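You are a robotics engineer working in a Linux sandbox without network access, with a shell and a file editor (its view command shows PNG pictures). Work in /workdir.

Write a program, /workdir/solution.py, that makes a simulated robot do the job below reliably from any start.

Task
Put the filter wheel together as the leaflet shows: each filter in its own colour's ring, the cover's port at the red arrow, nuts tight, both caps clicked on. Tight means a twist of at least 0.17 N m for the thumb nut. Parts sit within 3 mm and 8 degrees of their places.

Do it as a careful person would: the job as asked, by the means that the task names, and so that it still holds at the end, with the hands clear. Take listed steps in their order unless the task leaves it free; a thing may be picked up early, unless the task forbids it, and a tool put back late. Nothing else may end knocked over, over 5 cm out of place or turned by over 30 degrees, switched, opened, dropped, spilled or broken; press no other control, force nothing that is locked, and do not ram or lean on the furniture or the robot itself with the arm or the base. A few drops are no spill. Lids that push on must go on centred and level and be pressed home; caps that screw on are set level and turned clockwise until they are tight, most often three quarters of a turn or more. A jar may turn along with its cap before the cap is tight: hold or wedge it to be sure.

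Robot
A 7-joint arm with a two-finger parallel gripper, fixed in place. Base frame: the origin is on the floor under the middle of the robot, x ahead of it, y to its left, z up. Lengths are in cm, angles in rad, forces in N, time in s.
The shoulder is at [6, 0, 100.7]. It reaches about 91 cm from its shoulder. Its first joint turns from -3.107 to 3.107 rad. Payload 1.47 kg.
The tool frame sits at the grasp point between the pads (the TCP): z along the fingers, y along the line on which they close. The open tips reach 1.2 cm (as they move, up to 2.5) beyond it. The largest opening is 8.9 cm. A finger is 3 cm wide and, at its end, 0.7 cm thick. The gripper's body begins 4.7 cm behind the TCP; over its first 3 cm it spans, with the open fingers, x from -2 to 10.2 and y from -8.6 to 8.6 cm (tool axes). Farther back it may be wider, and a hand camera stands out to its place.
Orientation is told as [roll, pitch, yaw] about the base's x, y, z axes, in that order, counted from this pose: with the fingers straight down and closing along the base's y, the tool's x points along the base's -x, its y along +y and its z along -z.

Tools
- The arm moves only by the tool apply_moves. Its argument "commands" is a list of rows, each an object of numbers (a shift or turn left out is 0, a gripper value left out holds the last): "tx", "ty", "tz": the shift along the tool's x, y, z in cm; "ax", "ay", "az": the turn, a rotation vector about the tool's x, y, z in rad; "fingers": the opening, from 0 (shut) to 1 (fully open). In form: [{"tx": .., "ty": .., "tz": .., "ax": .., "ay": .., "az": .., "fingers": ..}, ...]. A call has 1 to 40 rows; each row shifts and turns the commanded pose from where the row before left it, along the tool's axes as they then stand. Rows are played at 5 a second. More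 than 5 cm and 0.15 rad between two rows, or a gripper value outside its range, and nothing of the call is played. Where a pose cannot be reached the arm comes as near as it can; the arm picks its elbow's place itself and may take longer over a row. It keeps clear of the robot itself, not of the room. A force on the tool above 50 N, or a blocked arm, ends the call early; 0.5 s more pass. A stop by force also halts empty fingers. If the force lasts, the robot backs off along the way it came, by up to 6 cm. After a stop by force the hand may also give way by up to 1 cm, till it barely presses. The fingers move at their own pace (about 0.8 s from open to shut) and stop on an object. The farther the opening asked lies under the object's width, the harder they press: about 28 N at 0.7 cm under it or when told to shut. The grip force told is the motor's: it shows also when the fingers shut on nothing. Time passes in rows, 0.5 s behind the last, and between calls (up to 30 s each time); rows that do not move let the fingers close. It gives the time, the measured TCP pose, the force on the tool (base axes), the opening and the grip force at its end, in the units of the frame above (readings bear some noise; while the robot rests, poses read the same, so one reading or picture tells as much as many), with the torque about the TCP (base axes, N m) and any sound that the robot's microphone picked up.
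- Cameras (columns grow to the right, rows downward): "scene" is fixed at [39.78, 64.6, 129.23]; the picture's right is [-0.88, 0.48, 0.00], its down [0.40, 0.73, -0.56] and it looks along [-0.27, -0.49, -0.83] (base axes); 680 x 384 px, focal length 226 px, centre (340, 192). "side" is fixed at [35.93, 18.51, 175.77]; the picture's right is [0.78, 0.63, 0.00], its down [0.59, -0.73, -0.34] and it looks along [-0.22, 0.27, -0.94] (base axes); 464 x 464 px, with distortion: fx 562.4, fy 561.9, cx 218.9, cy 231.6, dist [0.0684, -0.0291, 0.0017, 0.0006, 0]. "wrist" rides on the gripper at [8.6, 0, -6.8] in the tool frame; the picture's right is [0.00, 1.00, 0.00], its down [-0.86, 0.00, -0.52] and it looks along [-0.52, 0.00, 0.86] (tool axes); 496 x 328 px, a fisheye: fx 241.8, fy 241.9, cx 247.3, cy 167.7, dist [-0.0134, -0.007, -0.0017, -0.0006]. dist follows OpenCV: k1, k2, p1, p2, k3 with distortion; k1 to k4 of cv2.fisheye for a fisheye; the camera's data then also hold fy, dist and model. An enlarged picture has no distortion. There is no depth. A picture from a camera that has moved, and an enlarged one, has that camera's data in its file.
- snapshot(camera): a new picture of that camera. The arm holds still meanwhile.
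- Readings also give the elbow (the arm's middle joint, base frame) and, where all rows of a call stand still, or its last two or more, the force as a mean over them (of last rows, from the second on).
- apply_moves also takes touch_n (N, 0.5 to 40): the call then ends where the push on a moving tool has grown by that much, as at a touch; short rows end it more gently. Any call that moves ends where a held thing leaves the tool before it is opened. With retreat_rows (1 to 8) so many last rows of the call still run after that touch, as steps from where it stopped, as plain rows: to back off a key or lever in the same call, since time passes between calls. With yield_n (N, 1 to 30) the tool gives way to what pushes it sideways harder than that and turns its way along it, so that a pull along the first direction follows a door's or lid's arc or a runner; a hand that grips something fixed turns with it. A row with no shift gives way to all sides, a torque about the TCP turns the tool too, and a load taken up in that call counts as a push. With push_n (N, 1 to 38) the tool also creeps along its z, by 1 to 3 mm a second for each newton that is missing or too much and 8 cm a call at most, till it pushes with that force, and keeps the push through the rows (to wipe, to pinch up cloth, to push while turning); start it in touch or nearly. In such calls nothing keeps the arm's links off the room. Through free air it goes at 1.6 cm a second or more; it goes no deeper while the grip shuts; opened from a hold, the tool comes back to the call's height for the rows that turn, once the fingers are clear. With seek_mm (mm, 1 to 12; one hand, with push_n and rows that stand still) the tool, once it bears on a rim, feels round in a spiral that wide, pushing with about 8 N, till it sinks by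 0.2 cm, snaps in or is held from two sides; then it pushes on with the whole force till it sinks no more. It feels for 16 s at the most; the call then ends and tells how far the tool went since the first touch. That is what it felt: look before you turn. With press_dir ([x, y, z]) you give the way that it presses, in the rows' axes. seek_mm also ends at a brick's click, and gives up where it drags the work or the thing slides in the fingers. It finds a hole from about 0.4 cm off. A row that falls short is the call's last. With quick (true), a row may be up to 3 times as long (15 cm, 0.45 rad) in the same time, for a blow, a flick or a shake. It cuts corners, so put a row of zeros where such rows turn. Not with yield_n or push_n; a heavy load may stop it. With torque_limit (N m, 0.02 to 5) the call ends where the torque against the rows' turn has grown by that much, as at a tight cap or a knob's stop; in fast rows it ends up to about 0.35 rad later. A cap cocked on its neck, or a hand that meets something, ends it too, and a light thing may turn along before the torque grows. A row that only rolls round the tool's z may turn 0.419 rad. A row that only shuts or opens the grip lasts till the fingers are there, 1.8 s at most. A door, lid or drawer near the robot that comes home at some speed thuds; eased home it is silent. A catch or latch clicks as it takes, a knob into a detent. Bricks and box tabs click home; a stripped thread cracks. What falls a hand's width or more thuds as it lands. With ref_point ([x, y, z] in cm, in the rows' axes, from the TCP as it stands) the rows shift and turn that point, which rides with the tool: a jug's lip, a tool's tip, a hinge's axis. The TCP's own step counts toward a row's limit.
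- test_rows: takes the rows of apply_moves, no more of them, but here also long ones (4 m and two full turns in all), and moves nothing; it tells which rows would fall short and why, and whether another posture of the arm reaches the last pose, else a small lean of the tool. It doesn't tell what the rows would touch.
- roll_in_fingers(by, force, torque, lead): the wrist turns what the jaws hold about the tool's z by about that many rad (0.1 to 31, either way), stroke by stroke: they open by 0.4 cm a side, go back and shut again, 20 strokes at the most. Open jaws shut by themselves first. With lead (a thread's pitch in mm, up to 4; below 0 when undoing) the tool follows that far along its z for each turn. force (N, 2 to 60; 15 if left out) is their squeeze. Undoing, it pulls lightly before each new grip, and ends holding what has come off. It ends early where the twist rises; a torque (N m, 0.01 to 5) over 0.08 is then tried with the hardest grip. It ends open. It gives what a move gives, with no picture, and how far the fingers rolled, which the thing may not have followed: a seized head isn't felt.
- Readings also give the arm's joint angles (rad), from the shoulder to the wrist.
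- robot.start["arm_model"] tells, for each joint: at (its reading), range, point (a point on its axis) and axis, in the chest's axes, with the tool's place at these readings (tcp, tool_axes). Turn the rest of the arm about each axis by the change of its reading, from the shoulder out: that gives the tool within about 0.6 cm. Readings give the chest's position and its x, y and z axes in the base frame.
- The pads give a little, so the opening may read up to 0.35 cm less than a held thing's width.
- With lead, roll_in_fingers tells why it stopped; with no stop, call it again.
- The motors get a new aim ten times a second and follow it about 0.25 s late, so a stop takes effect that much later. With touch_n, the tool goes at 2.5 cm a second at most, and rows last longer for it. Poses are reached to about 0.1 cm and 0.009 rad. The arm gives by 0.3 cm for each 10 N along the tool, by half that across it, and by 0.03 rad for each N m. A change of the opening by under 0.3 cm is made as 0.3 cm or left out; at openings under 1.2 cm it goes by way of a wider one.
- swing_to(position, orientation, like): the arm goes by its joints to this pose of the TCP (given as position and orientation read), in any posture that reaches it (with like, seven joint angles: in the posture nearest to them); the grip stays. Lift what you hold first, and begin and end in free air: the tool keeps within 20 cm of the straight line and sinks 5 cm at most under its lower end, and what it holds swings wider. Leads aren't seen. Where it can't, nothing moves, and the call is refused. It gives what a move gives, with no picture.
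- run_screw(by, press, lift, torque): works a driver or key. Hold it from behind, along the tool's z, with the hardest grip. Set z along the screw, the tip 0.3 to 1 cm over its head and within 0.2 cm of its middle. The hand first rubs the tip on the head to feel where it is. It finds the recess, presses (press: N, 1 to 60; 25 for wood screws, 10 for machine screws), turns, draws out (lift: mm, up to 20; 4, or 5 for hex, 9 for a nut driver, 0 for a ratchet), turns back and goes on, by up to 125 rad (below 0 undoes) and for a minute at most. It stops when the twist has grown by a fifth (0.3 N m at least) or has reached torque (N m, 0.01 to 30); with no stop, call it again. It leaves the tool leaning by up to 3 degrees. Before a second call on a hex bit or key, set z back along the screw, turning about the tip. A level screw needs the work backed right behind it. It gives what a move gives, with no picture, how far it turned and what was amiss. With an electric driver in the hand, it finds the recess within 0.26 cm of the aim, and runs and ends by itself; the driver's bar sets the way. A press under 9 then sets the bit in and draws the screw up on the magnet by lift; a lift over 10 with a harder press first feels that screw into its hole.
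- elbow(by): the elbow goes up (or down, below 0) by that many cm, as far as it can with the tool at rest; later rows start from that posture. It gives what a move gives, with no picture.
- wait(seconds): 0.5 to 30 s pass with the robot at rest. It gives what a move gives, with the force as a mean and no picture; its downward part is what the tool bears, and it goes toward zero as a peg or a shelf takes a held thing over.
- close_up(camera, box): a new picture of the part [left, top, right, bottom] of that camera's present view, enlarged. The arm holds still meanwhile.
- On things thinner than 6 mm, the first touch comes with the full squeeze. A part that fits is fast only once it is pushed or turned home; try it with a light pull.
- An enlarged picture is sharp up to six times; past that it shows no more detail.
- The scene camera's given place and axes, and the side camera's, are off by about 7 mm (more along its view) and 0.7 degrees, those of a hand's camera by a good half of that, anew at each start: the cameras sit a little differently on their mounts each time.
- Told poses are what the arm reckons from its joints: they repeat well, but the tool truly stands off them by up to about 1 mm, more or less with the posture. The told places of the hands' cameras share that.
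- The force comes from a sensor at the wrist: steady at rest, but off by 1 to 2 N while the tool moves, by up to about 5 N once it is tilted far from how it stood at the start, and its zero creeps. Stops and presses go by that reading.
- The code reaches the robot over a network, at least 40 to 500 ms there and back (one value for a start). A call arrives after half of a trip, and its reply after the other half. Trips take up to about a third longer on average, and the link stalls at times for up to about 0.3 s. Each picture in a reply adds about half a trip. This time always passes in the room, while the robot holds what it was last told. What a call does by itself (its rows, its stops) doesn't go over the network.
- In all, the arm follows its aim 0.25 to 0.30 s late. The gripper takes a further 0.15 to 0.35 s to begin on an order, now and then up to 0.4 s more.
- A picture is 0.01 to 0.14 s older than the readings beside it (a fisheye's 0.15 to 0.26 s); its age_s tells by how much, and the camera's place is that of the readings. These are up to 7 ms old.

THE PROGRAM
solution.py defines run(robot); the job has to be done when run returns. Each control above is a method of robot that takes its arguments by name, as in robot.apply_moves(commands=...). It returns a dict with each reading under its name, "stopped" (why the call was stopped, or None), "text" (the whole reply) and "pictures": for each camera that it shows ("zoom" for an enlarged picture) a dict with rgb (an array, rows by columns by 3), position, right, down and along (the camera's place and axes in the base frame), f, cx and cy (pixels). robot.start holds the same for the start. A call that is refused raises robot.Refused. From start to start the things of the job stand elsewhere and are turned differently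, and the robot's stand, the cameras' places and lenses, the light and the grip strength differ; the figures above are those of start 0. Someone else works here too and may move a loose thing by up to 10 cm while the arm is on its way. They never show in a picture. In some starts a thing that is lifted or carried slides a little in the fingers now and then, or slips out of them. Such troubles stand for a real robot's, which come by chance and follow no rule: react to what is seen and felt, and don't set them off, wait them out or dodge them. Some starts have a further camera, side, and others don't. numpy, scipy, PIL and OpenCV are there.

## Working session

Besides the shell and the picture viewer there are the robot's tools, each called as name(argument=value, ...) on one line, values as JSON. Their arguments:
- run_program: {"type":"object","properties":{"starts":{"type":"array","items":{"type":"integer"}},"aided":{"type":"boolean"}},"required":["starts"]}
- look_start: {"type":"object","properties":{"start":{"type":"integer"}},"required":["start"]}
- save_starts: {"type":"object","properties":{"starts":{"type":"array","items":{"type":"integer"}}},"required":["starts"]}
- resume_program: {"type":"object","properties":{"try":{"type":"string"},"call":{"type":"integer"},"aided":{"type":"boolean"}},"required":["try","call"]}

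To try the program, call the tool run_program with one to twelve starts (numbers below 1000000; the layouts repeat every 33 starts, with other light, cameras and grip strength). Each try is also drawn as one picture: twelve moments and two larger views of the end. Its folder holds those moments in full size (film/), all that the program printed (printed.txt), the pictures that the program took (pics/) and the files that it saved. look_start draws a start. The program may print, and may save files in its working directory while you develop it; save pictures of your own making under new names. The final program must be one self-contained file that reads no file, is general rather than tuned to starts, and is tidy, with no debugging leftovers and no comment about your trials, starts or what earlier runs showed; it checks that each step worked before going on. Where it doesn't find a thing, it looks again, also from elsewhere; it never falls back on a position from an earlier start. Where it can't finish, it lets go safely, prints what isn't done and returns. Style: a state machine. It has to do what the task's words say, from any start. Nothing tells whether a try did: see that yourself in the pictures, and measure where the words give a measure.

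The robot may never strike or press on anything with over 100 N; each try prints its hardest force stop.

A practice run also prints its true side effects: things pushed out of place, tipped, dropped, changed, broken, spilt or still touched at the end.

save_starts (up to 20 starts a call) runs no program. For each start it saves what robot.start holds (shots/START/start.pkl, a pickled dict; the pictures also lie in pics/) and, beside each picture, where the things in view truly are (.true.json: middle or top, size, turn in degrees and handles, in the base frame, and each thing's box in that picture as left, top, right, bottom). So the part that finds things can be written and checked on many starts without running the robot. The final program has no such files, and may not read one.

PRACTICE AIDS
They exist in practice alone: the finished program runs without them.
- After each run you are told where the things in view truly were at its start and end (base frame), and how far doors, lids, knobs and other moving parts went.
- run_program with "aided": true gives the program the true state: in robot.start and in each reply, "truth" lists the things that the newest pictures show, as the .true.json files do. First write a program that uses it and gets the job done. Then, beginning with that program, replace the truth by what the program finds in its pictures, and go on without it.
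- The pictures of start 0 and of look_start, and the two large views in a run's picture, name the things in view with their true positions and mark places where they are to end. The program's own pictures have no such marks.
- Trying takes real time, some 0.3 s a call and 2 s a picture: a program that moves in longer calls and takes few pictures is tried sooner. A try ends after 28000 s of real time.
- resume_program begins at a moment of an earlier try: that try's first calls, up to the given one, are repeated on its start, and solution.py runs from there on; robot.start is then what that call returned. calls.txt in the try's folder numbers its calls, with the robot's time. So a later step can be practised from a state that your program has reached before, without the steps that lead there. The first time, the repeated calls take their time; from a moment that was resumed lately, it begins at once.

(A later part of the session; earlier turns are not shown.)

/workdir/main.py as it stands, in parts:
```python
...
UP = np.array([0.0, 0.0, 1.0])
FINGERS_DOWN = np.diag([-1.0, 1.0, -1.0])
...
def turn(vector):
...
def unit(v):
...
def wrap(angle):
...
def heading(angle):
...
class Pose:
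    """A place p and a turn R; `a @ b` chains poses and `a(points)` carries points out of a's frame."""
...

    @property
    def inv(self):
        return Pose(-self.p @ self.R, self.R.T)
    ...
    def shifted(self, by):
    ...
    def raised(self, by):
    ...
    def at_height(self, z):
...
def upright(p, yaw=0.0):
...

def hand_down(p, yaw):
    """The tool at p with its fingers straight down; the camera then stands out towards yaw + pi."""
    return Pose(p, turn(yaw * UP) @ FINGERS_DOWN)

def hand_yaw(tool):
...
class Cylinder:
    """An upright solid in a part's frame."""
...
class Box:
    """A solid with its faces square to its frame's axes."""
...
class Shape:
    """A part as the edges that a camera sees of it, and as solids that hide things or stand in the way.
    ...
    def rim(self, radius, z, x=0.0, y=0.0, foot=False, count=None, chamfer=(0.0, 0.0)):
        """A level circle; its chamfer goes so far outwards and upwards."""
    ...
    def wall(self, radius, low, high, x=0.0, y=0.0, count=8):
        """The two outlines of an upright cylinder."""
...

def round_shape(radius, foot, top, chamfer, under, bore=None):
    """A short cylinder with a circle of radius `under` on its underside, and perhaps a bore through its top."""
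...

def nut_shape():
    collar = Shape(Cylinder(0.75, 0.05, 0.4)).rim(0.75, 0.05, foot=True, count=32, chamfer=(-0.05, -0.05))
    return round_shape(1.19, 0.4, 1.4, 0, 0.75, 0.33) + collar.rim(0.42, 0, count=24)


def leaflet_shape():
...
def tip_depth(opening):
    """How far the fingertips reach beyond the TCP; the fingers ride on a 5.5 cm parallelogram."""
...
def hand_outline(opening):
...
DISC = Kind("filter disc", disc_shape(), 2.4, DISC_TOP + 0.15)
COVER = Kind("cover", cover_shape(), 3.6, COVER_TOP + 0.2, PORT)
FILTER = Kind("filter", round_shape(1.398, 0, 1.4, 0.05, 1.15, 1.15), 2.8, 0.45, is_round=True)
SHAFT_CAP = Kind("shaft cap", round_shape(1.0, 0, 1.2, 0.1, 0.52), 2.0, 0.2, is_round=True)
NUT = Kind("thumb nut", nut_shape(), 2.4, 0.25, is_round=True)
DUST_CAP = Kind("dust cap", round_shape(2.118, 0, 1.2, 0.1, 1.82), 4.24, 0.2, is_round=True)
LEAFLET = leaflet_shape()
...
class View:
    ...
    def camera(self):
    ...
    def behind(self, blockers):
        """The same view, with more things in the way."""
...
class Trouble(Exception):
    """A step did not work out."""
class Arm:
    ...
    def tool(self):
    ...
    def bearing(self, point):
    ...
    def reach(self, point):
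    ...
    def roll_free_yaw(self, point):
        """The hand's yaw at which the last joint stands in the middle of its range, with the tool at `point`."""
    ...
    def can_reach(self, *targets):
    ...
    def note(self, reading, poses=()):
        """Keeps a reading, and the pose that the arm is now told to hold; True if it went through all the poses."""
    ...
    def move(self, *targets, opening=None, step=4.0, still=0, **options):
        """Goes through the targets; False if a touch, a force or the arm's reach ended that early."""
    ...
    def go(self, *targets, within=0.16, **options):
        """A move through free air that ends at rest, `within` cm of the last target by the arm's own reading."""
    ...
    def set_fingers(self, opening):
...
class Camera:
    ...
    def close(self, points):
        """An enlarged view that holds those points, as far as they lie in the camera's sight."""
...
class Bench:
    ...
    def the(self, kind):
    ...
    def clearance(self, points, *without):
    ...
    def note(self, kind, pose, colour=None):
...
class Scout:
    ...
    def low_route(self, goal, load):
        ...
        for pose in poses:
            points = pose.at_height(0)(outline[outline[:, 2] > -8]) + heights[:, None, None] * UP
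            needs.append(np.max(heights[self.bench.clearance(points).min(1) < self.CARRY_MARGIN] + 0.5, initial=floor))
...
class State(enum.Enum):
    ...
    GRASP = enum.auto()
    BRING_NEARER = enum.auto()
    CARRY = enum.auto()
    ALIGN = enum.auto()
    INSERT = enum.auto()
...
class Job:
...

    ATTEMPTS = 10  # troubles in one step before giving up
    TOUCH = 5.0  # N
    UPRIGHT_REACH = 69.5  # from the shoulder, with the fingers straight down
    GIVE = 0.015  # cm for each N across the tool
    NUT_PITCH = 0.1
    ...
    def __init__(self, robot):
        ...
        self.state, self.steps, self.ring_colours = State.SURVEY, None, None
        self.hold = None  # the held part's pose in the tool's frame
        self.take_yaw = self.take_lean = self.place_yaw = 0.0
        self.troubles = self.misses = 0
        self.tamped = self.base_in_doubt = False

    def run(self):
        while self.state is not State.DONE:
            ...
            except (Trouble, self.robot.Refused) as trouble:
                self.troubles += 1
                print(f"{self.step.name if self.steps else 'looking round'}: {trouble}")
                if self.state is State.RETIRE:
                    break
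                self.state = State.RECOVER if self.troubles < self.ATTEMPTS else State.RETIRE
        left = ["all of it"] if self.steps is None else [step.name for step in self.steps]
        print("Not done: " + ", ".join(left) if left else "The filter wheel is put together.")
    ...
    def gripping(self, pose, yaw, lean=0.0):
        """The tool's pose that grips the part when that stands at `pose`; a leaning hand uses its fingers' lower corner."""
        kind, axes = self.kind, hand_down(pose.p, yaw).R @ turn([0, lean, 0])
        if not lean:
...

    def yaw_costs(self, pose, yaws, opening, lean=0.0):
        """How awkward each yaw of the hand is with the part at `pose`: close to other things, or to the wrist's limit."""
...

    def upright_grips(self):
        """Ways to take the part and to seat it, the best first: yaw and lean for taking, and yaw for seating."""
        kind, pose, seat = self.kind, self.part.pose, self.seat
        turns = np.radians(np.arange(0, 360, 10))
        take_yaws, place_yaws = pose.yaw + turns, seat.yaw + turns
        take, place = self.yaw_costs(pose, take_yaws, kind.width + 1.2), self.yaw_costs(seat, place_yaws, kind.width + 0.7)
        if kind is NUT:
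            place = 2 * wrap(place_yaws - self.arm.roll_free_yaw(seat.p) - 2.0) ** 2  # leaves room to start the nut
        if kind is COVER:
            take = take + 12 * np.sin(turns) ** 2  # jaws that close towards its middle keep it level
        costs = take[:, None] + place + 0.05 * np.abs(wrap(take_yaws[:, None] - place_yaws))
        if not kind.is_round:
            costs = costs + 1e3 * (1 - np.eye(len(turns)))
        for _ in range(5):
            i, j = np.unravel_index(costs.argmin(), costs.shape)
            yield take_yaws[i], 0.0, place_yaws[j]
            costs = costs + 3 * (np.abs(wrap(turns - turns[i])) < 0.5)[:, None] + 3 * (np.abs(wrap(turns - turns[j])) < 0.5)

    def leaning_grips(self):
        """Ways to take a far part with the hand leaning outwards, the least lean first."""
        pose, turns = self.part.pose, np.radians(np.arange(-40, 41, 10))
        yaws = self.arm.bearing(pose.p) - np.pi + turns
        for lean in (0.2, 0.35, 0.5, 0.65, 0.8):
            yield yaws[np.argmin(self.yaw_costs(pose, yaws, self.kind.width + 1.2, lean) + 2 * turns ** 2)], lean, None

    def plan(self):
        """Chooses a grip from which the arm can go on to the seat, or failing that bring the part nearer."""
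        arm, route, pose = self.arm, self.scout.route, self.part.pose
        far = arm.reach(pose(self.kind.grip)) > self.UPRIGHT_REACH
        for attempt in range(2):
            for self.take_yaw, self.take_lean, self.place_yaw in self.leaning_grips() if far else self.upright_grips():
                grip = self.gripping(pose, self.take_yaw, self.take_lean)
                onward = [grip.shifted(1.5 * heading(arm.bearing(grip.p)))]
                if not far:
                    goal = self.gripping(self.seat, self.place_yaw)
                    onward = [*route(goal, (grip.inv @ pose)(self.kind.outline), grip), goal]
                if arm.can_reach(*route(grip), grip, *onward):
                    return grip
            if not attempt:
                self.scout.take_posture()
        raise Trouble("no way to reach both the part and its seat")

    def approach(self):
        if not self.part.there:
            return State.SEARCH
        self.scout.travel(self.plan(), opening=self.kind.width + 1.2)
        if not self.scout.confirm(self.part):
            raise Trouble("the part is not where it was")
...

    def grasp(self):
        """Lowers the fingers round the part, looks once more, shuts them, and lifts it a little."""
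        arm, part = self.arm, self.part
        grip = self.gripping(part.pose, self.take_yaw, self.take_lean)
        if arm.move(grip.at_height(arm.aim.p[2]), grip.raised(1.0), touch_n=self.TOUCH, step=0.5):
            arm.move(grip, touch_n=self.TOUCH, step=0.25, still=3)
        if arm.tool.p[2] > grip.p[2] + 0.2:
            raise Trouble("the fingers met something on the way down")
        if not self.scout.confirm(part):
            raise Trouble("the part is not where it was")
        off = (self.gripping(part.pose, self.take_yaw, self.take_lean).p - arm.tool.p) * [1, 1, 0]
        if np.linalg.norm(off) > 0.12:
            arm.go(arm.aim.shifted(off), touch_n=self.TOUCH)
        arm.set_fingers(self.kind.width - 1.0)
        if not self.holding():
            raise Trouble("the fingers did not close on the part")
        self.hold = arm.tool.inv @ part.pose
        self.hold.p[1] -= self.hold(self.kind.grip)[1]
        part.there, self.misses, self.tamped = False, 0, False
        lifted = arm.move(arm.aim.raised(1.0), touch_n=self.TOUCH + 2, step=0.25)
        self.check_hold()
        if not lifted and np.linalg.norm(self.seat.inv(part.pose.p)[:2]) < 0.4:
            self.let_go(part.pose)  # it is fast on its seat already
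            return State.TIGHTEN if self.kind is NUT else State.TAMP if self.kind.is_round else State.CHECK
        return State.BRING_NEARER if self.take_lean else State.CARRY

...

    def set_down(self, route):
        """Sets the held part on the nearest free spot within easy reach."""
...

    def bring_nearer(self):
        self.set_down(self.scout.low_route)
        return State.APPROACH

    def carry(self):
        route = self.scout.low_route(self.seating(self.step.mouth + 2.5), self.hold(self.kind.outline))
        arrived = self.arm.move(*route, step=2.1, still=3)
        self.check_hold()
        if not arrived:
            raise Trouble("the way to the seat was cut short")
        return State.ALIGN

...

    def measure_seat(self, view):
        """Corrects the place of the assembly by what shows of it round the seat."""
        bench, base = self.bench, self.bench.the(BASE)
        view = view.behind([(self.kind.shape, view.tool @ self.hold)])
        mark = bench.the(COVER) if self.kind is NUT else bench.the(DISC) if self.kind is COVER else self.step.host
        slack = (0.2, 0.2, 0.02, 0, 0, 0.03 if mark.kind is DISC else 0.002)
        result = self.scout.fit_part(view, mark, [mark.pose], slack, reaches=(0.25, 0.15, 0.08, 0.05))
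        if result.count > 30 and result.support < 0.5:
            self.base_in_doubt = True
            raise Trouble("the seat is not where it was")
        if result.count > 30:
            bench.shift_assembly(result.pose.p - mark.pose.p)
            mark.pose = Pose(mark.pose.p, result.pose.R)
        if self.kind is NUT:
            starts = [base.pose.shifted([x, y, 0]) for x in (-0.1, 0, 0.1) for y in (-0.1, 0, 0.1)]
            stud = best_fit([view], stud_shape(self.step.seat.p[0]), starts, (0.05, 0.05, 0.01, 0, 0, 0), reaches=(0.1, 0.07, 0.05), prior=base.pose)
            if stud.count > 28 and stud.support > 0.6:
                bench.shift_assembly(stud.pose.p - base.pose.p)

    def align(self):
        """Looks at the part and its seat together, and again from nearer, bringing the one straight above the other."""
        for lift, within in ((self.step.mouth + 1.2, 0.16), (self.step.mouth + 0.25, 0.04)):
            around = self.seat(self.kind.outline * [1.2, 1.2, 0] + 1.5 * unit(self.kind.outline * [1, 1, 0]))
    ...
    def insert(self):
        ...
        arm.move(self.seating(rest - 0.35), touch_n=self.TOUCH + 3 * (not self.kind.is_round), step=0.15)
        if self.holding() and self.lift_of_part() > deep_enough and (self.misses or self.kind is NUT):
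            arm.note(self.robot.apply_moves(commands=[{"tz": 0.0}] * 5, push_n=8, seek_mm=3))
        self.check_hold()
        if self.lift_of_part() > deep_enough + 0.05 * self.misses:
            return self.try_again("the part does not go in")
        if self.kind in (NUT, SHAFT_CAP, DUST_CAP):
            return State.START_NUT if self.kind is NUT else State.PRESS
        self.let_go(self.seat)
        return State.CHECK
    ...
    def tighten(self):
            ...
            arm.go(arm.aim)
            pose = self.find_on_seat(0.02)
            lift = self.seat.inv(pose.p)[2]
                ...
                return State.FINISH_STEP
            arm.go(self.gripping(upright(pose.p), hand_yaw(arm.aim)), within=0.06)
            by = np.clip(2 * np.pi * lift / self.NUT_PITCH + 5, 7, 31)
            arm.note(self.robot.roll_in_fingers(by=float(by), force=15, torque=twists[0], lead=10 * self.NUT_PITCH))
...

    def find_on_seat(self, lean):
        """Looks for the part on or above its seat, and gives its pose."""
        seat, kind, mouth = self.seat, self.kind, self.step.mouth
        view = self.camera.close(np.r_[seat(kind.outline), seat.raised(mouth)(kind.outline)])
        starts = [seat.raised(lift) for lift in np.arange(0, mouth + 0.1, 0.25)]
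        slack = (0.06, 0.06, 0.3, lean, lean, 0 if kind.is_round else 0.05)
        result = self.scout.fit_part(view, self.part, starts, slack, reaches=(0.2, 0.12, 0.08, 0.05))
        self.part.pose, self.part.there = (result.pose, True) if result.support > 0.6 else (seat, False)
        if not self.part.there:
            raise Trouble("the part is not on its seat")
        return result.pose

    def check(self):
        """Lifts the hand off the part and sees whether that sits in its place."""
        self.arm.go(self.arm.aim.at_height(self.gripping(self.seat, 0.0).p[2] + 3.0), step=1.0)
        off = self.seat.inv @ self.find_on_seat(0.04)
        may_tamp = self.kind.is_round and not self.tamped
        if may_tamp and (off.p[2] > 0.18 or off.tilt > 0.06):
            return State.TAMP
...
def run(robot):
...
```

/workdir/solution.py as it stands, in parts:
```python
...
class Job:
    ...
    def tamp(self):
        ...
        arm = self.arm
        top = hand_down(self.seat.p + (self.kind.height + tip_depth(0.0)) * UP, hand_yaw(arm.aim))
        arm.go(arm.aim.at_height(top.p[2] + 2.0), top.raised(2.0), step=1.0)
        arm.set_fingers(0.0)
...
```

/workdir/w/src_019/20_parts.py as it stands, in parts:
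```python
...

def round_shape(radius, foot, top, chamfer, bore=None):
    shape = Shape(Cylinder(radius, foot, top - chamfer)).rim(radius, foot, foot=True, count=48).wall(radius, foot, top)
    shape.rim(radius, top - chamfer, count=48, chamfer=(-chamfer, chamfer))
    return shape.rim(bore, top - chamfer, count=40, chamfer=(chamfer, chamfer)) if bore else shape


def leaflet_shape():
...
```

```bash
cd /workdir; python3 - <<'EOF'
exec(open('/workdir/w/ed.py').read())
method('20','round_shape','''
def round_shape(radius, foot, top, chamfer, bore=None):
    shape = Shape(Cylinder(radius, foot, top - chamfer)).rim(radius, foot, foot=True, count=48).wall(radius, foot, top)
    shape.rim(radius, top - chamfer, count=48, chamfer=(-chamfer, chamfer))
    return shape.rim(bore, top - chamfer, count=40, chamfer=(chamfer, chamfer)) if bore else shape
''')
method('20','nut_shape','''
def nut_shape():
    collar = Shape(Cylinder(0.74, 0.05, 0.4)).rim(0.69, 0, foot=True, count=32, chamfer=(0.05, 0.05)).rim(0.41, 0, count=32)
    return round_shape(1.19, 0.4, 1.4, 0, 0.33) + collar
''')
sub('20','''round_shape(1.398, 0, 1.4, 0.05, 1.15, 1.15)''','''round_shape(1.398, 0, 1.4, 0.05, 1.15).rim(1.15, 0)''')
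sub('20','''round_shape(1.0, 0, 1.2, 0.1, 0.52)''','''round_shape(1.0, 0, 1.2, 0.1).rim(0.52, 0, count=32)''')
sub('20','''round_shape(2.118, 0, 1.2, 0.1, 1.82)''','''round_shape(2.118, 0, 1.2, 0.1).rim(1.82, 0, count=48)''')
sub('10','''def hand_down(p, yaw):
    """The tool at p with its fingers straight down; the camera then stands out towards yaw + pi."""
    return Pose(p, turn(yaw * UP) @ FINGERS_DOWN)''','''def hand_down(p, yaw, lean=0.0):
    """The tool at p with its fingers down. The camera stands out towards yaw + pi; a lean raises it and points them that way."""
    return Pose(p, turn(yaw * UP) @ FINGERS_DOWN @ turn([0, lean, 0]))''')
sub('50','''pose.at_height(0)(outline[outline[:, 2] > -8])''','''pose.at_height(0)(outline[(outline @ pose.R.T)[:, 2] < 8])''')

J='60'
sub(J,'''    BRING_NEARER = enum.auto()
''','''    BRING_NEARER = enum.auto()
    TURN_OVER = enum.auto()
''')
sub(J,'''    ATTEMPTS = 10  # troubles in one step before giving up''','''    ATTEMPTS = 12  # setbacks in one step before giving up''')
sub(J,'''    GIVE = 0.015''','''    MOST_LEAN = 1.26  # at which the wrist still clears the bench
    GIVE = 0.015''')
sub(J,'''        self.hold = None  # the held part's pose in the tool's frame
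        self.take_yaw = self.take_lean = self.place_yaw = 0.0
''','''        self.take = None  # the tool's pose for the grip, in the part's frame
        self.hold = None  # the held part's pose in the tool's frame
        self.place_yaw, self.after_grasp = 0.0, State.CARRY
''')
method(J,'run(self)'.split('(')[0]+'_',"") if 0 else None
sub(J,'''                self.troubles += 1
                print(f"{self.step.name if self.steps else 'looking round'}: {trouble}")
                if self.state is State.RETIRE:
                    break
                self.state = State.RECOVER if self.troubles < self.ATTEMPTS else State.RETIRE
''','''                print(f"{self.step.name if self.steps else 'looking round'}: {trouble}")
                self.state = State.DONE if self.state is State.RETIRE else self.set_back(State.RECOVER)
''')
sub(J,'''    @property
    def step(self):''','''    def set_back(self, state):
        self.setbacks += 1
        return state if self.setbacks < self.ATTEMPTS else State.RETIRE

    @property
    def step(self):''')
s=open('/workdir/src/60_job.py').read().replace('self.troubles','self.setbacks'); open('/workdir/src/60_job.py','w').write(s)
sub(J,'''hand_down(pose.p, yaw).R @ turn([0, lean, 0])''','''hand_down(pose.p, yaw, lean).R''')
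method(J,'yaw_costs','''
    def gripping_tipped(self, yaw, lean):
        """The grip on a tipped part, at the fingers' rear edge; it leans back only as far as leaves the pads enough to hold."""
        kind, pose, tips = self.kind, self.part.pose, tip_depth(self.kind.width)
        middle, outline = pose(kind.middle), pose(kind.outline)
        grip = hand_down(middle, yaw, lean) @ Pose((1.4 - ((outline - middle) @ heading(yaw)).max(), 0, 0.6 - tips))
        grip = grip.raised(max(0, outline[:, 2].min() + 0.15 - grip(hand_outline(kind.width))[:, 2].min()))
        on_pads = np.mean(grip.inv(pose(kind.core))[:, 2] < tips - 0.3)
        return grip if on_pads > 0.4 or lean >= 0 else self.gripping_tipped(yaw, lean + 0.05)

    def awkwardness(self, grips, opening):
        """For each of the tool's poses at one place, how close it comes to other things or to the wrist's limit."""
        outline, middle = hand_outline(opening), self.arm.roll_free_yaw(grips[0].p)
        room = self.bench.clearance(np.array([grip.raised(0.6)(outline) for grip in grips]), self.part).min(1)
        rolls = np.abs([wrap(hand_yaw(grip) - middle) for grip in grips])
        return 12 * np.maximum(0.7 - room, 0) ** 2 + np.maximum(rolls - 1.3, 0) ** 2
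''')
method(J,'upright_grips','''
    def upright_grips(self):
        """Ways to take the part and to seat it, the best first: the grip, and the hand's yaw at the seat."""
        kind, pose, seat = self.kind, self.part.pose, self.seat
        turns = np.radians(np.arange(0, 360, 10))
        take_yaws, place_yaws = pose.yaw + turns, seat.yaw + turns
        grips = [self.gripping(pose, yaw) for yaw in take_yaws]
        take = self.awkwardness(grips, kind.width + 1.2)
        place = self.awkwardness([self.gripping(seat, yaw) for yaw in place_yaws], kind.width + 0.7)
        if kind is NUT:
            place = 2 * wrap(place_yaws - self.arm.roll_free_yaw(seat.p) - 2.0) ** 2  # leaves room to start the nut
        if kind is COVER:
            take = take + 12 * np.sin(turns) ** 2  # jaws that close towards its middle keep it level
        costs = take[:, None] + place + 0.05 * np.abs(wrap(take_yaws[:, None] - place_yaws))
        if not kind.is_round:
            costs = costs + 1e3 * (1 - np.eye(len(turns)))
        for _ in range(5):
            i, j = np.unravel_index(costs.argmin(), costs.shape)
            yield grips[i], place_yaws[j]
            costs = costs + 3 * (np.abs(wrap(turns - turns[i])) < 0.5)[:, None] + 3 * (np.abs(wrap(turns - turns[j])) < 0.5)
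''')
method(J,'leaning_grips','''
    def leaning_grips(self):
        """Ways to take a far part with the hand leaning outwards, the least lean first."""
        pose, turns = self.part.pose, np.radians(np.arange(-40, 41, 10))
        for lean in (0.2, 0.35, 0.5, 0.65, 0.8):
            grips = [self.gripping(pose, yaw, lean) for yaw in self.arm.bearing(pose.p) - np.pi + turns]
            yield grips[np.argmin(self.awkwardness(grips, self.kind.width + 1.2) + 2 * turns ** 2)], None

    def righting_grips(self):
        """Ways to take a tipped part, best with its top towards the camera: laying the hand over then raises that."""
        pose = self.part.pose
        turns = np.radians(np.arange(0, 360, 15 if pose.tilt > 2.8 else 180))
        wrong_way = (turns == np.pi) * (pose.tilt < 2.8 and self.kind is not FILTER)
        for lean in (-0.3, 0.0, 0.3, 0.6):
            grips = [self.gripping_tipped(yaw, lean) for yaw in np.arctan2(-pose.R[1, 2], -pose.R[0, 2]) + turns]
            costs = self.awkwardness(grips, self.kind.width + 1.2) + 4 * wrong_way
            yield from ((grips[index], None) for index in np.argsort(costs)[:2] if costs[index] < 10)
''')
method(J,'plan','''
    def plan(self):
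        """Chooses a grip from which the arm can go on to the seat, or else stand the part up or bring it nearer."""
        arm, route, pose = self.arm, self.scout.route, self.part.pose
        grips, self.after_grasp = self.upright_grips, State.CARRY
        if self.part.tipped:
            grips, self.after_grasp = self.righting_grips, State.TURN_OVER
        elif arm.reach(pose(self.kind.grip)) > self.UPRIGHT_REACH:
            grips, self.after_grasp = self.leaning_grips, State.BRING_NEARER
        for attempt in range(2):
            for grip, self.place_yaw in grips():
                onward = [grip.shifted(1.5 * heading(arm.bearing(grip.p)))]
                if self.after_grasp is State.CARRY:
                    goal = self.gripping(self.seat, self.place_yaw)
                    onward = [*route(goal, (grip.inv @ pose)(self.kind.outline), grip), goal]
                if arm.can_reach(*route(grip), grip, *onward):
                    self.take = pose.inv @ grip
                    return grip
            if not attempt:
                self.scout.take_posture()
        raise Trouble("no way to reach both the part and its seat")
''')
method(J,'grasp','''
    def grasp(self):
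        """Lowers the fingers round the part, looks once more, shuts them, and lifts it a little."""
        arm, part = self.arm, self.part
        grip = part.pose @ self.take
        arm.go(grip.at_height(arm.aim.p[2]), grip.raised(0.7), touch_n=self.TOUCH, step=0.5)
        if not self.scout.confirm(part, near=True):
            raise Trouble("the part is not where it was")
        grip = part.pose @ self.take
        arm.move(grip.at_height(arm.aim.p[2]), grip, touch_n=self.TOUCH, step=0.2, still=3)
        if arm.tool.p[2] > grip.p[2] + 0.3:
            raise Trouble("the fingers met something on the way down")
        arm.set_fingers(self.kind.width - 1.0)
        if not self.holding():
            raise Trouble("the fingers did not close on the part")
        self.hold = arm.tool.inv @ part.pose
        self.hold.p[1] -= self.hold(self.kind.grip)[1]
        part.there, self.misses, self.tamped = False, 0, False
        lifted = arm.move(arm.aim.raised(1.0), touch_n=self.TOUCH + 2, step=0.25)
        self.check_hold()
        if not lifted and np.linalg.norm(self.seat.inv(part.pose.p)[:2]) < 0.4:
            self.let_go(part.pose)  # it is fast on its seat already
            return State.TIGHTEN if self.kind is NUT else State.TAMP if self.kind.is_round else State.CHECK
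        return self.after_grasp
''')
method(J,'set_down','''
    def free_spots(self, lean):
        """The tool's poses that set the held part on the bench, the nearest free ones within easy reach first."""
        arm, bench, grip = self.arm, self.bench, self.hold(self.kind.grip)
        outline = np.r_[hand_outline(self.kind.width + 1.2), self.hold(self.kind.outline)]
        leans_out = lean is None and self.after_grasp is State.BRING_NEARER
        bulk = np.r_[outline, Box((-13, -5, -30), (0, 5, -19)).outline()] if leans_out else outline  # the wrist hangs low
        here, goals, costs = arm.aim(grip), [], []
        for place in np.concatenate([np.linspace(here, spot, 9)[1:] for spot in bench.spots] + [[here]]):
            sideways = [hand_down(place, arm.bearing(place) + side, lean or 0.0) for side in (-np.pi / 2, np.pi / 2)]
            for hand in [Pose(place, arm.aim.R)] if lean is None else sideways:
                goal = hand @ Pose(-grip)
                goals.append(goal.raised(bench.height - goal(outline)[:, 2].min()))
                cramped = max(0, 2.0 - bench.clearance(goals[-1](bulk)).min())
                far = max(0, arm.reach(place) - self.UPRIGHT_REACH + (3 if lean is None else 11))
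                costs.append(np.linalg.norm((place - here)[:2]) + 30 * (cramped + far) + 2 * np.linalg.norm(hand.R - arm.aim.R))
        return [goals[index] for index in np.argsort(costs)]

    def set_down(self, route, lean=None):
        """Sets the held part on a free spot, with the hand as it is or laid over to one side by `lean`."""
        arm, load = self.arm, self.hold(self.kind.outline)
        for goal in self.free_spots(lean)[:60:4]:
            way = route(goal, load)
            if arm.can_reach(*way, goal):
                break
        else:
            raise Trouble("no free spot can be reached")
        arrived = arm.move(*way, step=2.0)
        self.check_hold()
        if not arrived:
            raise Trouble("the way to a free spot was cut short")
        arm.move(goal.at_height(arm.aim.p[2]), goal.raised(-1.2), touch_n=self.TOUCH - 1, step=0.3)
        self.check_hold()
        pose, stands = goal @ self.hold, not self.part.tipped
        self.let_go(upright(pose.p, pose.yaw).at_height(self.bench.height))
        self.part.there = stands
''')
method(J,'bring_nearer','''
    def bring_nearer(self):
        self.set_down(self.scout.low_route)
        return self.set_back(State.APPROACH)

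    def turn_over(self):
        """Sets a tipped part down turned towards upright, by a quarter turn at the most."""
        lean = np.arctan2(self.hold.R[0, 2], -self.hold.R[2, 2])
        self.set_down(self.scout.low_route, lean if -0.6 < lean < self.MOST_LEAN else self.MOST_LEAN)
        return self.set_back(State.RECOVER)
''')
method(J,'measure_seat','''
    def measure_seat(self, view):
        """Corrects the place of the assembly by what shows of it round the seat."""
        view = view.behind([(self.kind.shape, view.tool @ self.hold)])
        mark = self.bench.the(COVER) if self.kind is NUT else self.bench.the(DISC) if self.kind is COVER else self.step.host
        slack = (0.2, 0.2, 0.06, 0, 0, 0.03 if mark.kind is DISC else 0.002)
        result = self.scout.fit_part(view, mark, [mark.pose], slack, reaches=(0.25, 0.15, 0.08, 0.05))
        if result.count <= 30:
            return
        if result.support < 0.5:
            self.base_in_doubt = True
            raise Trouble("the seat is not where it was")
        off = result.pose.p - mark.pose.p
        if self.kind is NUT:  # the cover has play on the studs, so only a larger miss tells of them
            off = unit(off) * max(0, np.linalg.norm(off) - 0.25)
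        self.bench.shift_assembly(off)
        mark.pose = Pose(mark.pose.p, result.pose.R)
''')
sub(J,'''(self.step.mouth + 0.25, 0.04)''','''(self.step.mouth + 0.3, 0.05)''')
sub(J,'''        if self.holding() and self.lift_of_part() > deep_enough and (self.misses or self.kind is NUT):
            arm.note(self.robot.apply_moves(commands=[{"tz": 0.0}] * 5, push_n=8, seek_mm=3))
        self.check_hold()
        if self.lift_of_part() > deep_enough + 0.05 * self.misses:
            return self.try_again("the part does not go in")
        if self.kind in (NUT, SHAFT_CAP, DUST_CAP):
            return State.START_NUT if self.kind is NUT else State.PRESS
''','''        if self.misses and self.holding() and (self.kind is NUT or self.lift_of_part() > deep_enough):
            arm.note(self.robot.apply_moves(commands=[{"tz": 0.0}] * 5, push_n=8, seek_mm=3))
        self.check_hold()
        if self.kind is NUT and self.lift_of_part() < step.mouth + 0.3:
            return State.START_NUT
        if self.lift_of_part() > deep_enough + 0.05 * self.misses:
            return self.try_again("the part does not go in")
        if self.kind in (SHAFT_CAP, DUST_CAP):
            return State.PRESS
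''')
sub(J,'''        self.check_hold()
        self.let_go(self.seat.raised(self.step.rest))
''','''        self.check_hold()
        self.step.seat.p[:2] = self.step.host.pose.inv((arm.tool @ self.hold).p)[:2]  # the nut shows where the stud is
        self.let_go(self.seat.raised(self.step.rest))
''')
sub(J,'''            arm.go(self.gripping(upright(pose.p), hand_yaw(arm.aim)), within=0.06)
''','''            grip = self.gripping(upright(pose.p), hand_yaw(arm.aim))
            arm.go(grip.at_height(max(grip.p[2], arm.aim.p[2])), grip, within=0.07, step=1.0)
''')
method(J,'find_on_seat','''
    def find_on_seat(self, lean):
        """Looks for the part on or above its seat, if need be from other sides too, and gives its pose."""
        arm, seat, kind, mouth = self.arm, self.seat, self.kind, self.step.mouth
        for look in range(3):
            if look:
                self.scout.hover(seat.p, 0.0, (0.8 * (-1) ** look, 0.0))
            view = self.camera.close(np.r_[seat(kind.outline), seat.raised(mouth)(kind.outline)])
            for spread, play, enough in (((0.0,), 0.06, 0.8), ((-0.25, 0.0, 0.25), 0.15, 0.6)):
                starts = [seat.shifted(shift) for shift in itertools.product(spread, spread, np.arange(0, mouth + 0.1, 0.25))]
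                slack = (play, play, 0.3, lean, lean, 0 if kind.is_round else 0.05)
                result = self.scout.fit_part(view, self.part, starts, slack, reaches=(0.2, 0.12, 0.08, 0.05))
                if result.support > enough:
                    self.bench.move(self.part, result.pose)
                    return result.pose
        self.part.pose, self.part.there = seat, False
        raise Trouble("the part is not on its seat")
''')
sub(J,'''        arm, seat, kind, mouth = self.arm, self.seat, self.kind, self.step.mouth
        for look''','''        seat, kind, mouth = self.seat, self.kind, self.step.mouth
        for look''')
EOF
cat src/*.py > main.py; python3 w/s4.py; grep -n "take_lean\|take_yaw\b" main.py
```

```text
[(0.56, [46.4, 44.2]), (0.05, [46.2, 46.0]), (0.04, [26.4, 70.2]), (0.04, [44.6, 44.4]), (0.03, [30.8, 35.6]), (0.03, [33.4, 31.4])]
[(0.57, [46.5, 44.2]), (0.04, [33.1, 36.4]), (0.03, [34.7, 33.6]), (0.03, [41.9, 70.2]), (0.03, [43.1, 54.2]), (0.03, [48.3, 44.0])]
(549,) 0.86 0.56 153 [46.4  44.4  75.81] 3.13 4.6
(553,) 0.88 0.53 154 [46.34 44.37 75.81] 3.13 4.1
(556,) 0.8 0.63 153 [46.33 44.41 75.78] 3.14 5.5
(549, 556) 0.88 0.66 307 [46.39 44.36 75.6 ] 3.14 8.2
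(553, 564) 0.93 0.75 308 [46.49 44.31 75.28] 3.13 9.8
```

```bash
cd /workdir; python3 - <<'EOF'
exec(open('/workdir/w/ed.py').read())
sub('60','''tip_depth(0.0)) * UP, hand_yaw(arm.aim))
        arm.go(arm.aim.at_height(top.p[2] + 2.0), top.raised(2.0), step=1.0)''','''tip_depth(0.0)) * UP, self.place_yaw)
        above = max(arm.aim.p[2], top.p[2] + 2.0)
        arm.go(arm.aim.at_height(above), top.at_height(above), top.raised(2.0), step=1.0)''')
EOF
cat > w/exp_tip.py <<'EOF'

# ---- experiment: tip parts on purpose
_rb,_plan,_to,_ap=Job.read_base,Job.plan,Job.turn_over,Job.approach
def _kinds(job):
    import json
    p=np.array(job.robot.start['position'])
    return min(EXPK.items(),key=lambda kv:np.linalg.norm(np.array(pickle.load(open(f'/workdir/shots/{kv[0]}/start.pkl','rb'))['position'])-p))[1]
def read_base(job):
    s=Job._rb(job); ks=_kinds(job)
    job.steps=[next(st for st in job.steps[::-1] if st.part.kind is globals()[k]) for k in ks]; job.forced=2
    return s
def plan(job):
    if job.forced and (job.part.tipped or job.arm.reach(job.part.pose.p)<66):
        pose=job.part.pose
        yaws=[np.arctan2(-pose.R[1,2],-pose.R[0,2])+np.pi] if job.part.tipped else np.radians(np.arange(0,360,20))
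        grips=[job.gripping_tipped(y,-0.3) for y in yaws]; grip=grips[np.argmin(job.awkwardness(grips,job.kind.width+1.2))]
        job.take=pose.inv@grip; job.after_grasp=State.TURN_OVER; return grip
    return _plan(job)
def turn_over(job):
    say('   tip',job.forced,'lean of grip',np.arctan2(job.hold.R[0,2],-job.hold.R[2,2]))
    if job.forced:
        job.forced-=1; job.set_down(job.scout.low_route,job.MOST_LEAN); job.part.there=False; s=State.RECOVER
    else: s=Job._to(job)
    job.camera.close(job.part.pose(2*DUST_CAP.outline))
    return s
def approach(job):
    if job.part.there and not job.forced and not job.part.tipped:
        say('UPRIGHT AGAIN',job.kind.name); print('upright again',job.kind.name); job.steps.pop(0); job.forced=2; job.setbacks=0
        return State.APPROACH if job.steps else State.RETIRE
    return Job._ap(job)
def _unhook(f): return f.__closure__[0].cell_contents if callable(f.__closure__[0].cell_contents) else f.__closure__[1].cell_contents
Job._rb,Job._to,Job._ap=_unhook(_rb),_unhook(_to),_unhook(_ap)
Job.read_base,Job.plan,Job.turn_over,Job.approach=read_base,plan,turn_over,approach
for _n in('read_base','turn_over','approach'): _hook(Job,_n)
EOF
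sh w/dev.sh; { cat w/exp_tip.py; echo "EXPK={0:['NUT'],2:['SHAFT_CAP'],28:['DUST_CAP'],21:['FILTER']}"; } >> solution.py; python3 -c "
import solution,pickle
print(solution.Job._rb,solution.Job._to)
for k in (0,2,28,21): print(pickle.load(open(f'/workdir/shots/{k}/start.pkl','rb'))['position'])"
```

```text
<function Job.read_base at 0x7f60c2e06980> <function Job.turn_over at 0x7f60c2e07380>
[40.61, 20.88, 105.11]
[23.55, 35.61, 99.64]
[-0.21, 37.12, 100.13]
[36.74, 28.19, 109.37]
```

run_program(starts=[0,2,28,21], aided=true)

```text
start 0: the program ran to its end; ended at 343 s after 100 calls; force stops 0; side effects: none; picture: runs/020_start0/film.png
truly, at the start (base frame, cm): filter wheel base middle [13.7, 43.4, 78.6], turned 1.0 degrees; filter disc middle [-14.8, 36.6, 75.0], turned -89.0 degrees; camera filter middle [32.7, 42.2, 74.7], turned -4.0 degrees; camera filter middle [30.7, 33.2, 74.7], turned 74.0 degrees; camera filter middle [53.5, 38.9, 74.7], turned 174.0 degrees; camera filter middle [39.7, 43.4, 74.7], turned 20.0 degrees; camera filter middle [36.2, 35.7, 74.7], turned -112.0 degrees; camera filter middle [17.6, 30.5, 74.7], turned 109.0 degrees; wheel cover middle [-8.7, 54.6, 77.1], turned 1.0 degrees; shaft cap middle [31.6, 50.6, 74.6], turned -60.0 degrees; thumb nut middle [35.9, 49.5, 74.7], turned -7.0 degrees; thumb nut middle [42.8, 57.8, 74.7], turned 2.0 degrees; dust cap middle [28.3, 57.7, 74.6], turned -79.0 degrees
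truly, at the end (base frame, cm): filter wheel base middle [13.7, 43.4, 78.6], turned 1.0 degrees; filter disc middle [-14.8, 36.6, 75.0], turned -89.0 degrees; camera filter middle [32.7, 42.2, 74.7], turned -4.0 degrees; camera filter middle [30.7, 33.2, 74.7], turned 74.0 degrees; camera filter middle [53.5, 38.9, 74.7], turned 174.0 degrees; camera filter middle [39.7, 43.4, 74.7], turned 20.0 degrees; camera filter middle [36.2, 35.7, 74.7], turned -112.0 degrees; camera filter middle [17.6, 30.5, 74.7], turned 109.0 degrees; wheel cover middle [-8.7, 54.6, 77.1], turned 1.0 degrees; shaft cap middle [31.6, 50.6, 74.6], turned -60.0 degrees; thumb nut middle [35.9, 49.5, 74.7], turned -7.0 degrees; thumb nut middle [5.2, 43.2, 83.1], turned 83.0 degrees; dust cap middle [28.3, 57.7, 74.6], turned -79.0 degrees; leaflet middle [4.8, 77.8, 87.3], turned 12.0 degrees
The filter wheel is put together.

start 2: the program ran to its end; ended at 408 s after 149 calls; force stops 0; side effects: none; picture: runs/020_start2/film.png
truly, at the start (base frame, cm): filter wheel base middle [16.5, 49.8, 78.6], turned -89.0 degrees; filter disc middle [-2.4, 33.5, 75.0], turned 58.0 degrees; camera filter middle [32.9, 49.2, 74.7], turned -39.0 degrees; camera filter middle [17.6, 34.9, 74.7], turned 132.0 degrees; camera filter middle [55.7, 36.8, 74.7], turned 178.0 degrees; camera filter middle [54.2, 53.6, 74.7], turned 152.0 degrees; camera filter middle [31.6, 29.5, 74.7], turned -123.0 degrees; camera filter middle [37.2, 38.9, 74.7], turned -74.0 degrees; wheel cover middle [-5.4, 61.6, 77.1], turned 1.0 degrees; shaft cap middle [29.5, 39.5, 74.6], turned -9.0 degrees; thumb nut middle [43.5, 58.3, 74.7], turned 28.0 degrees; thumb nut middle [41.4, 51.9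, 74.7], turned -130.0 degrees; dust cap middle [34.9, 57.2, 74.6], turned 98.0 degrees; leaflet middle [29.6, 75.1, 87.3], turned 4.0 degrees
truly, at the end (base frame, cm): filter wheel base middle [16.5, 49.8, 78.6], turned -89.0 degrees; filter disc middle [-2.4, 33.5, 75.0], turned 58.0 degrees; camera filter middle [32.9, 49.2, 74.7], turned -39.0 degrees; camera filter middle [17.6, 34.9, 74.7], turned 132.0 degrees; camera filter middle [55.7, 36.8, 74.7], turned 178.0 degrees; camera filter middle [54.2, 53.6, 74.7], turned 152.0 degrees; camera filter middle [31.6, 29.5, 74.7], turned -123.0 degrees; camera filter middle [37.2, 38.9, 74.7], turned -74.0 degrees; wheel cover middle [-5.4, 61.6, 77.1], turned 1.0 degrees; shaft cap middle [39.4, 46.8, 74.6], turned 53.0 degrees; thumb nut middle [43.5, 58.3, 74.7], turned 28.0 degrees; thumb nut middle [41.4, 51.9, 74.7], turned -130.0 degrees; dust cap middle [34.9, 57.2, 74.6], turned 98.0 degrees; leaflet middle [29.6, 75.1, 87.3], turned 4.0 degrees
upright again shaft cap
The filter wheel is put together.

start 28: the program ran to its end; ended at 423 s after 135 calls; force stops 0; side effects: none; picture: runs/020_start28/film.png
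truly, at the start (base frame, cm): filter wheel base middle [13.3, 46.7, 78.6], turned 3.0 degrees; filter disc middle [-14.4, 33.4, 75.0], turned 156.0 degrees; camera filter middle [36.6, 31.9, 74.7], turned 31.0 degrees; camera filter middle [17.7, 34.4, 74.7], turned 88.0 degrees; camera filter middle [34.5, 48.4, 74.7], turned 11.0 degrees; camera filter middle [44.1, 54.4, 74.7], turned -156.0 degrees; camera filter middle [28.1, 32.9, 74.7], turned -2.0 degrees; camera filter middle [18.4, 28.1, 74.7], turned 80.0 degrees; wheel cover middle [-13.6, 55.2, 77.1], turned 13.0 degrees; shaft cap middle [29.6, 41.6, 74.6], turned -9.0 degrees; thumb nut middle [32.5, 54.2, 74.7], turned -79.0 degrees; thumb nut middle [28.2, 45.5, 74.7], turned 1.0 degrees; dust cap middle [24.8, 61.2, 74.6], turned -159.0 degrees
truly, at the end (base frame, cm): filter wheel base middle [13.3, 46.7, 78.6], turned 3.0 degrees; filter disc middle [-14.4, 33.4, 75.0], turned 156.0 degrees; camera filter middle [36.6, 31.9, 74.7], turned 31.0 degrees; camera filter middle [17.7, 34.4, 74.7], turned 88.0 degrees; camera filter middle [34.5, 48.4, 74.7], turned 11.0 degrees; camera filter middle [44.1, 54.4, 74.7], turned -156.0 degrees; camera filter middle [28.1, 32.9, 74.7], turned -2.0 degrees; camera filter middle [18.4, 28.1, 74.7], turned 80.0 degrees; wheel cover middle [-13.6, 55.2, 77.1], turned 13.0 degrees; shaft cap middle [29.6, 41.6, 74.6], turned -9.0 degrees; thumb nut middle [32.5, 54.2, 74.7], turned -79.0 degrees; thumb nut middle [28.2, 45.5, 74.7], turned 1.0 degrees; dust cap middle [37.0, 44.1, 74.6], turned -70.0 degrees; leaflet middle [20.5, 77.5, 87.3], turned 3.0 degrees
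dust cap: the part is not where it was
upright again dust cap
The filter wheel is put together.

start 21: the program ran to its end; ended at 275 s after 106 calls; force stops 0; side effects: none; picture: runs/020_start21/film.png
truly, at the start (base frame, cm): filter wheel base middle [14.6, 48.8, 78.6], turned -126.0 degrees; filter disc middle [-13.1, 32.3, 75.0], turned -141.0 degrees; camera filter middle [37.7, 46.8, 74.7], turned -21.0 degrees; camera filter middle [21.3, 29.8, 74.7], turned 72.0 degrees; camera filter middle [46.6, 33.7, 74.7], turned 27.0 degrees; camera filter middle [53.8, 49.2, 74.7], turned -57.0 degrees; camera filter middle [41.6, 28.4, 74.7], turned 116.0 degrees; camera filter middle [32.7, 44.4, 74.7], turned 3.0 degrees; wheel cover middle [-11.4, 50.7, 77.1], turned -1.0 degrees; shaft cap middle [32.0, 50.0, 74.6], turned 2.0 degrees; thumb nut middle [31.7, 55.3, 74.7], turned -18.0 degrees; thumb nut middle [47.3, 51.7, 74.7], turned -47.0 degrees; dust cap middle [31.5, 67.4, 74.6], turned -175.0 degrees
truly, at the end (base frame, cm): filter wheel base middle [14.6, 48.8, 78.6], turned -126.0 degrees; filter disc middle [-13.1, 32.3, 75.0], turned -141.0 degrees; camera filter middle [37.7, 46.8, 74.7], turned -21.0 degrees; camera filter middle [21.3, 29.8, 74.7], turned 72.0 degrees; camera filter middle [47.0, 33.3, 74.7], turned -17.0 degrees; camera filter middle [53.8, 49.2, 74.7], turned -57.0 degrees; camera filter middle [41.6, 28.4, 74.7], turned 116.0 degrees; camera filter middle [32.7, 44.4, 74.7], turned 3.0 degrees; wheel cover middle [-11.4, 50.7, 77.1], turned -1.0 degrees; shaft cap middle [32.0, 50.0, 74.6], turned 2.0 degrees; thumb nut middle [31.7, 55.3, 74.7], turned -18.0 degrees; thumb nut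 middle [47.3, 51.7, 74.7], turned -47.0 degrees; dust cap middle [31.5, 67.4, 74.6], turned -175.0 degrees
upright again filter
The filter wheel is put together.
```

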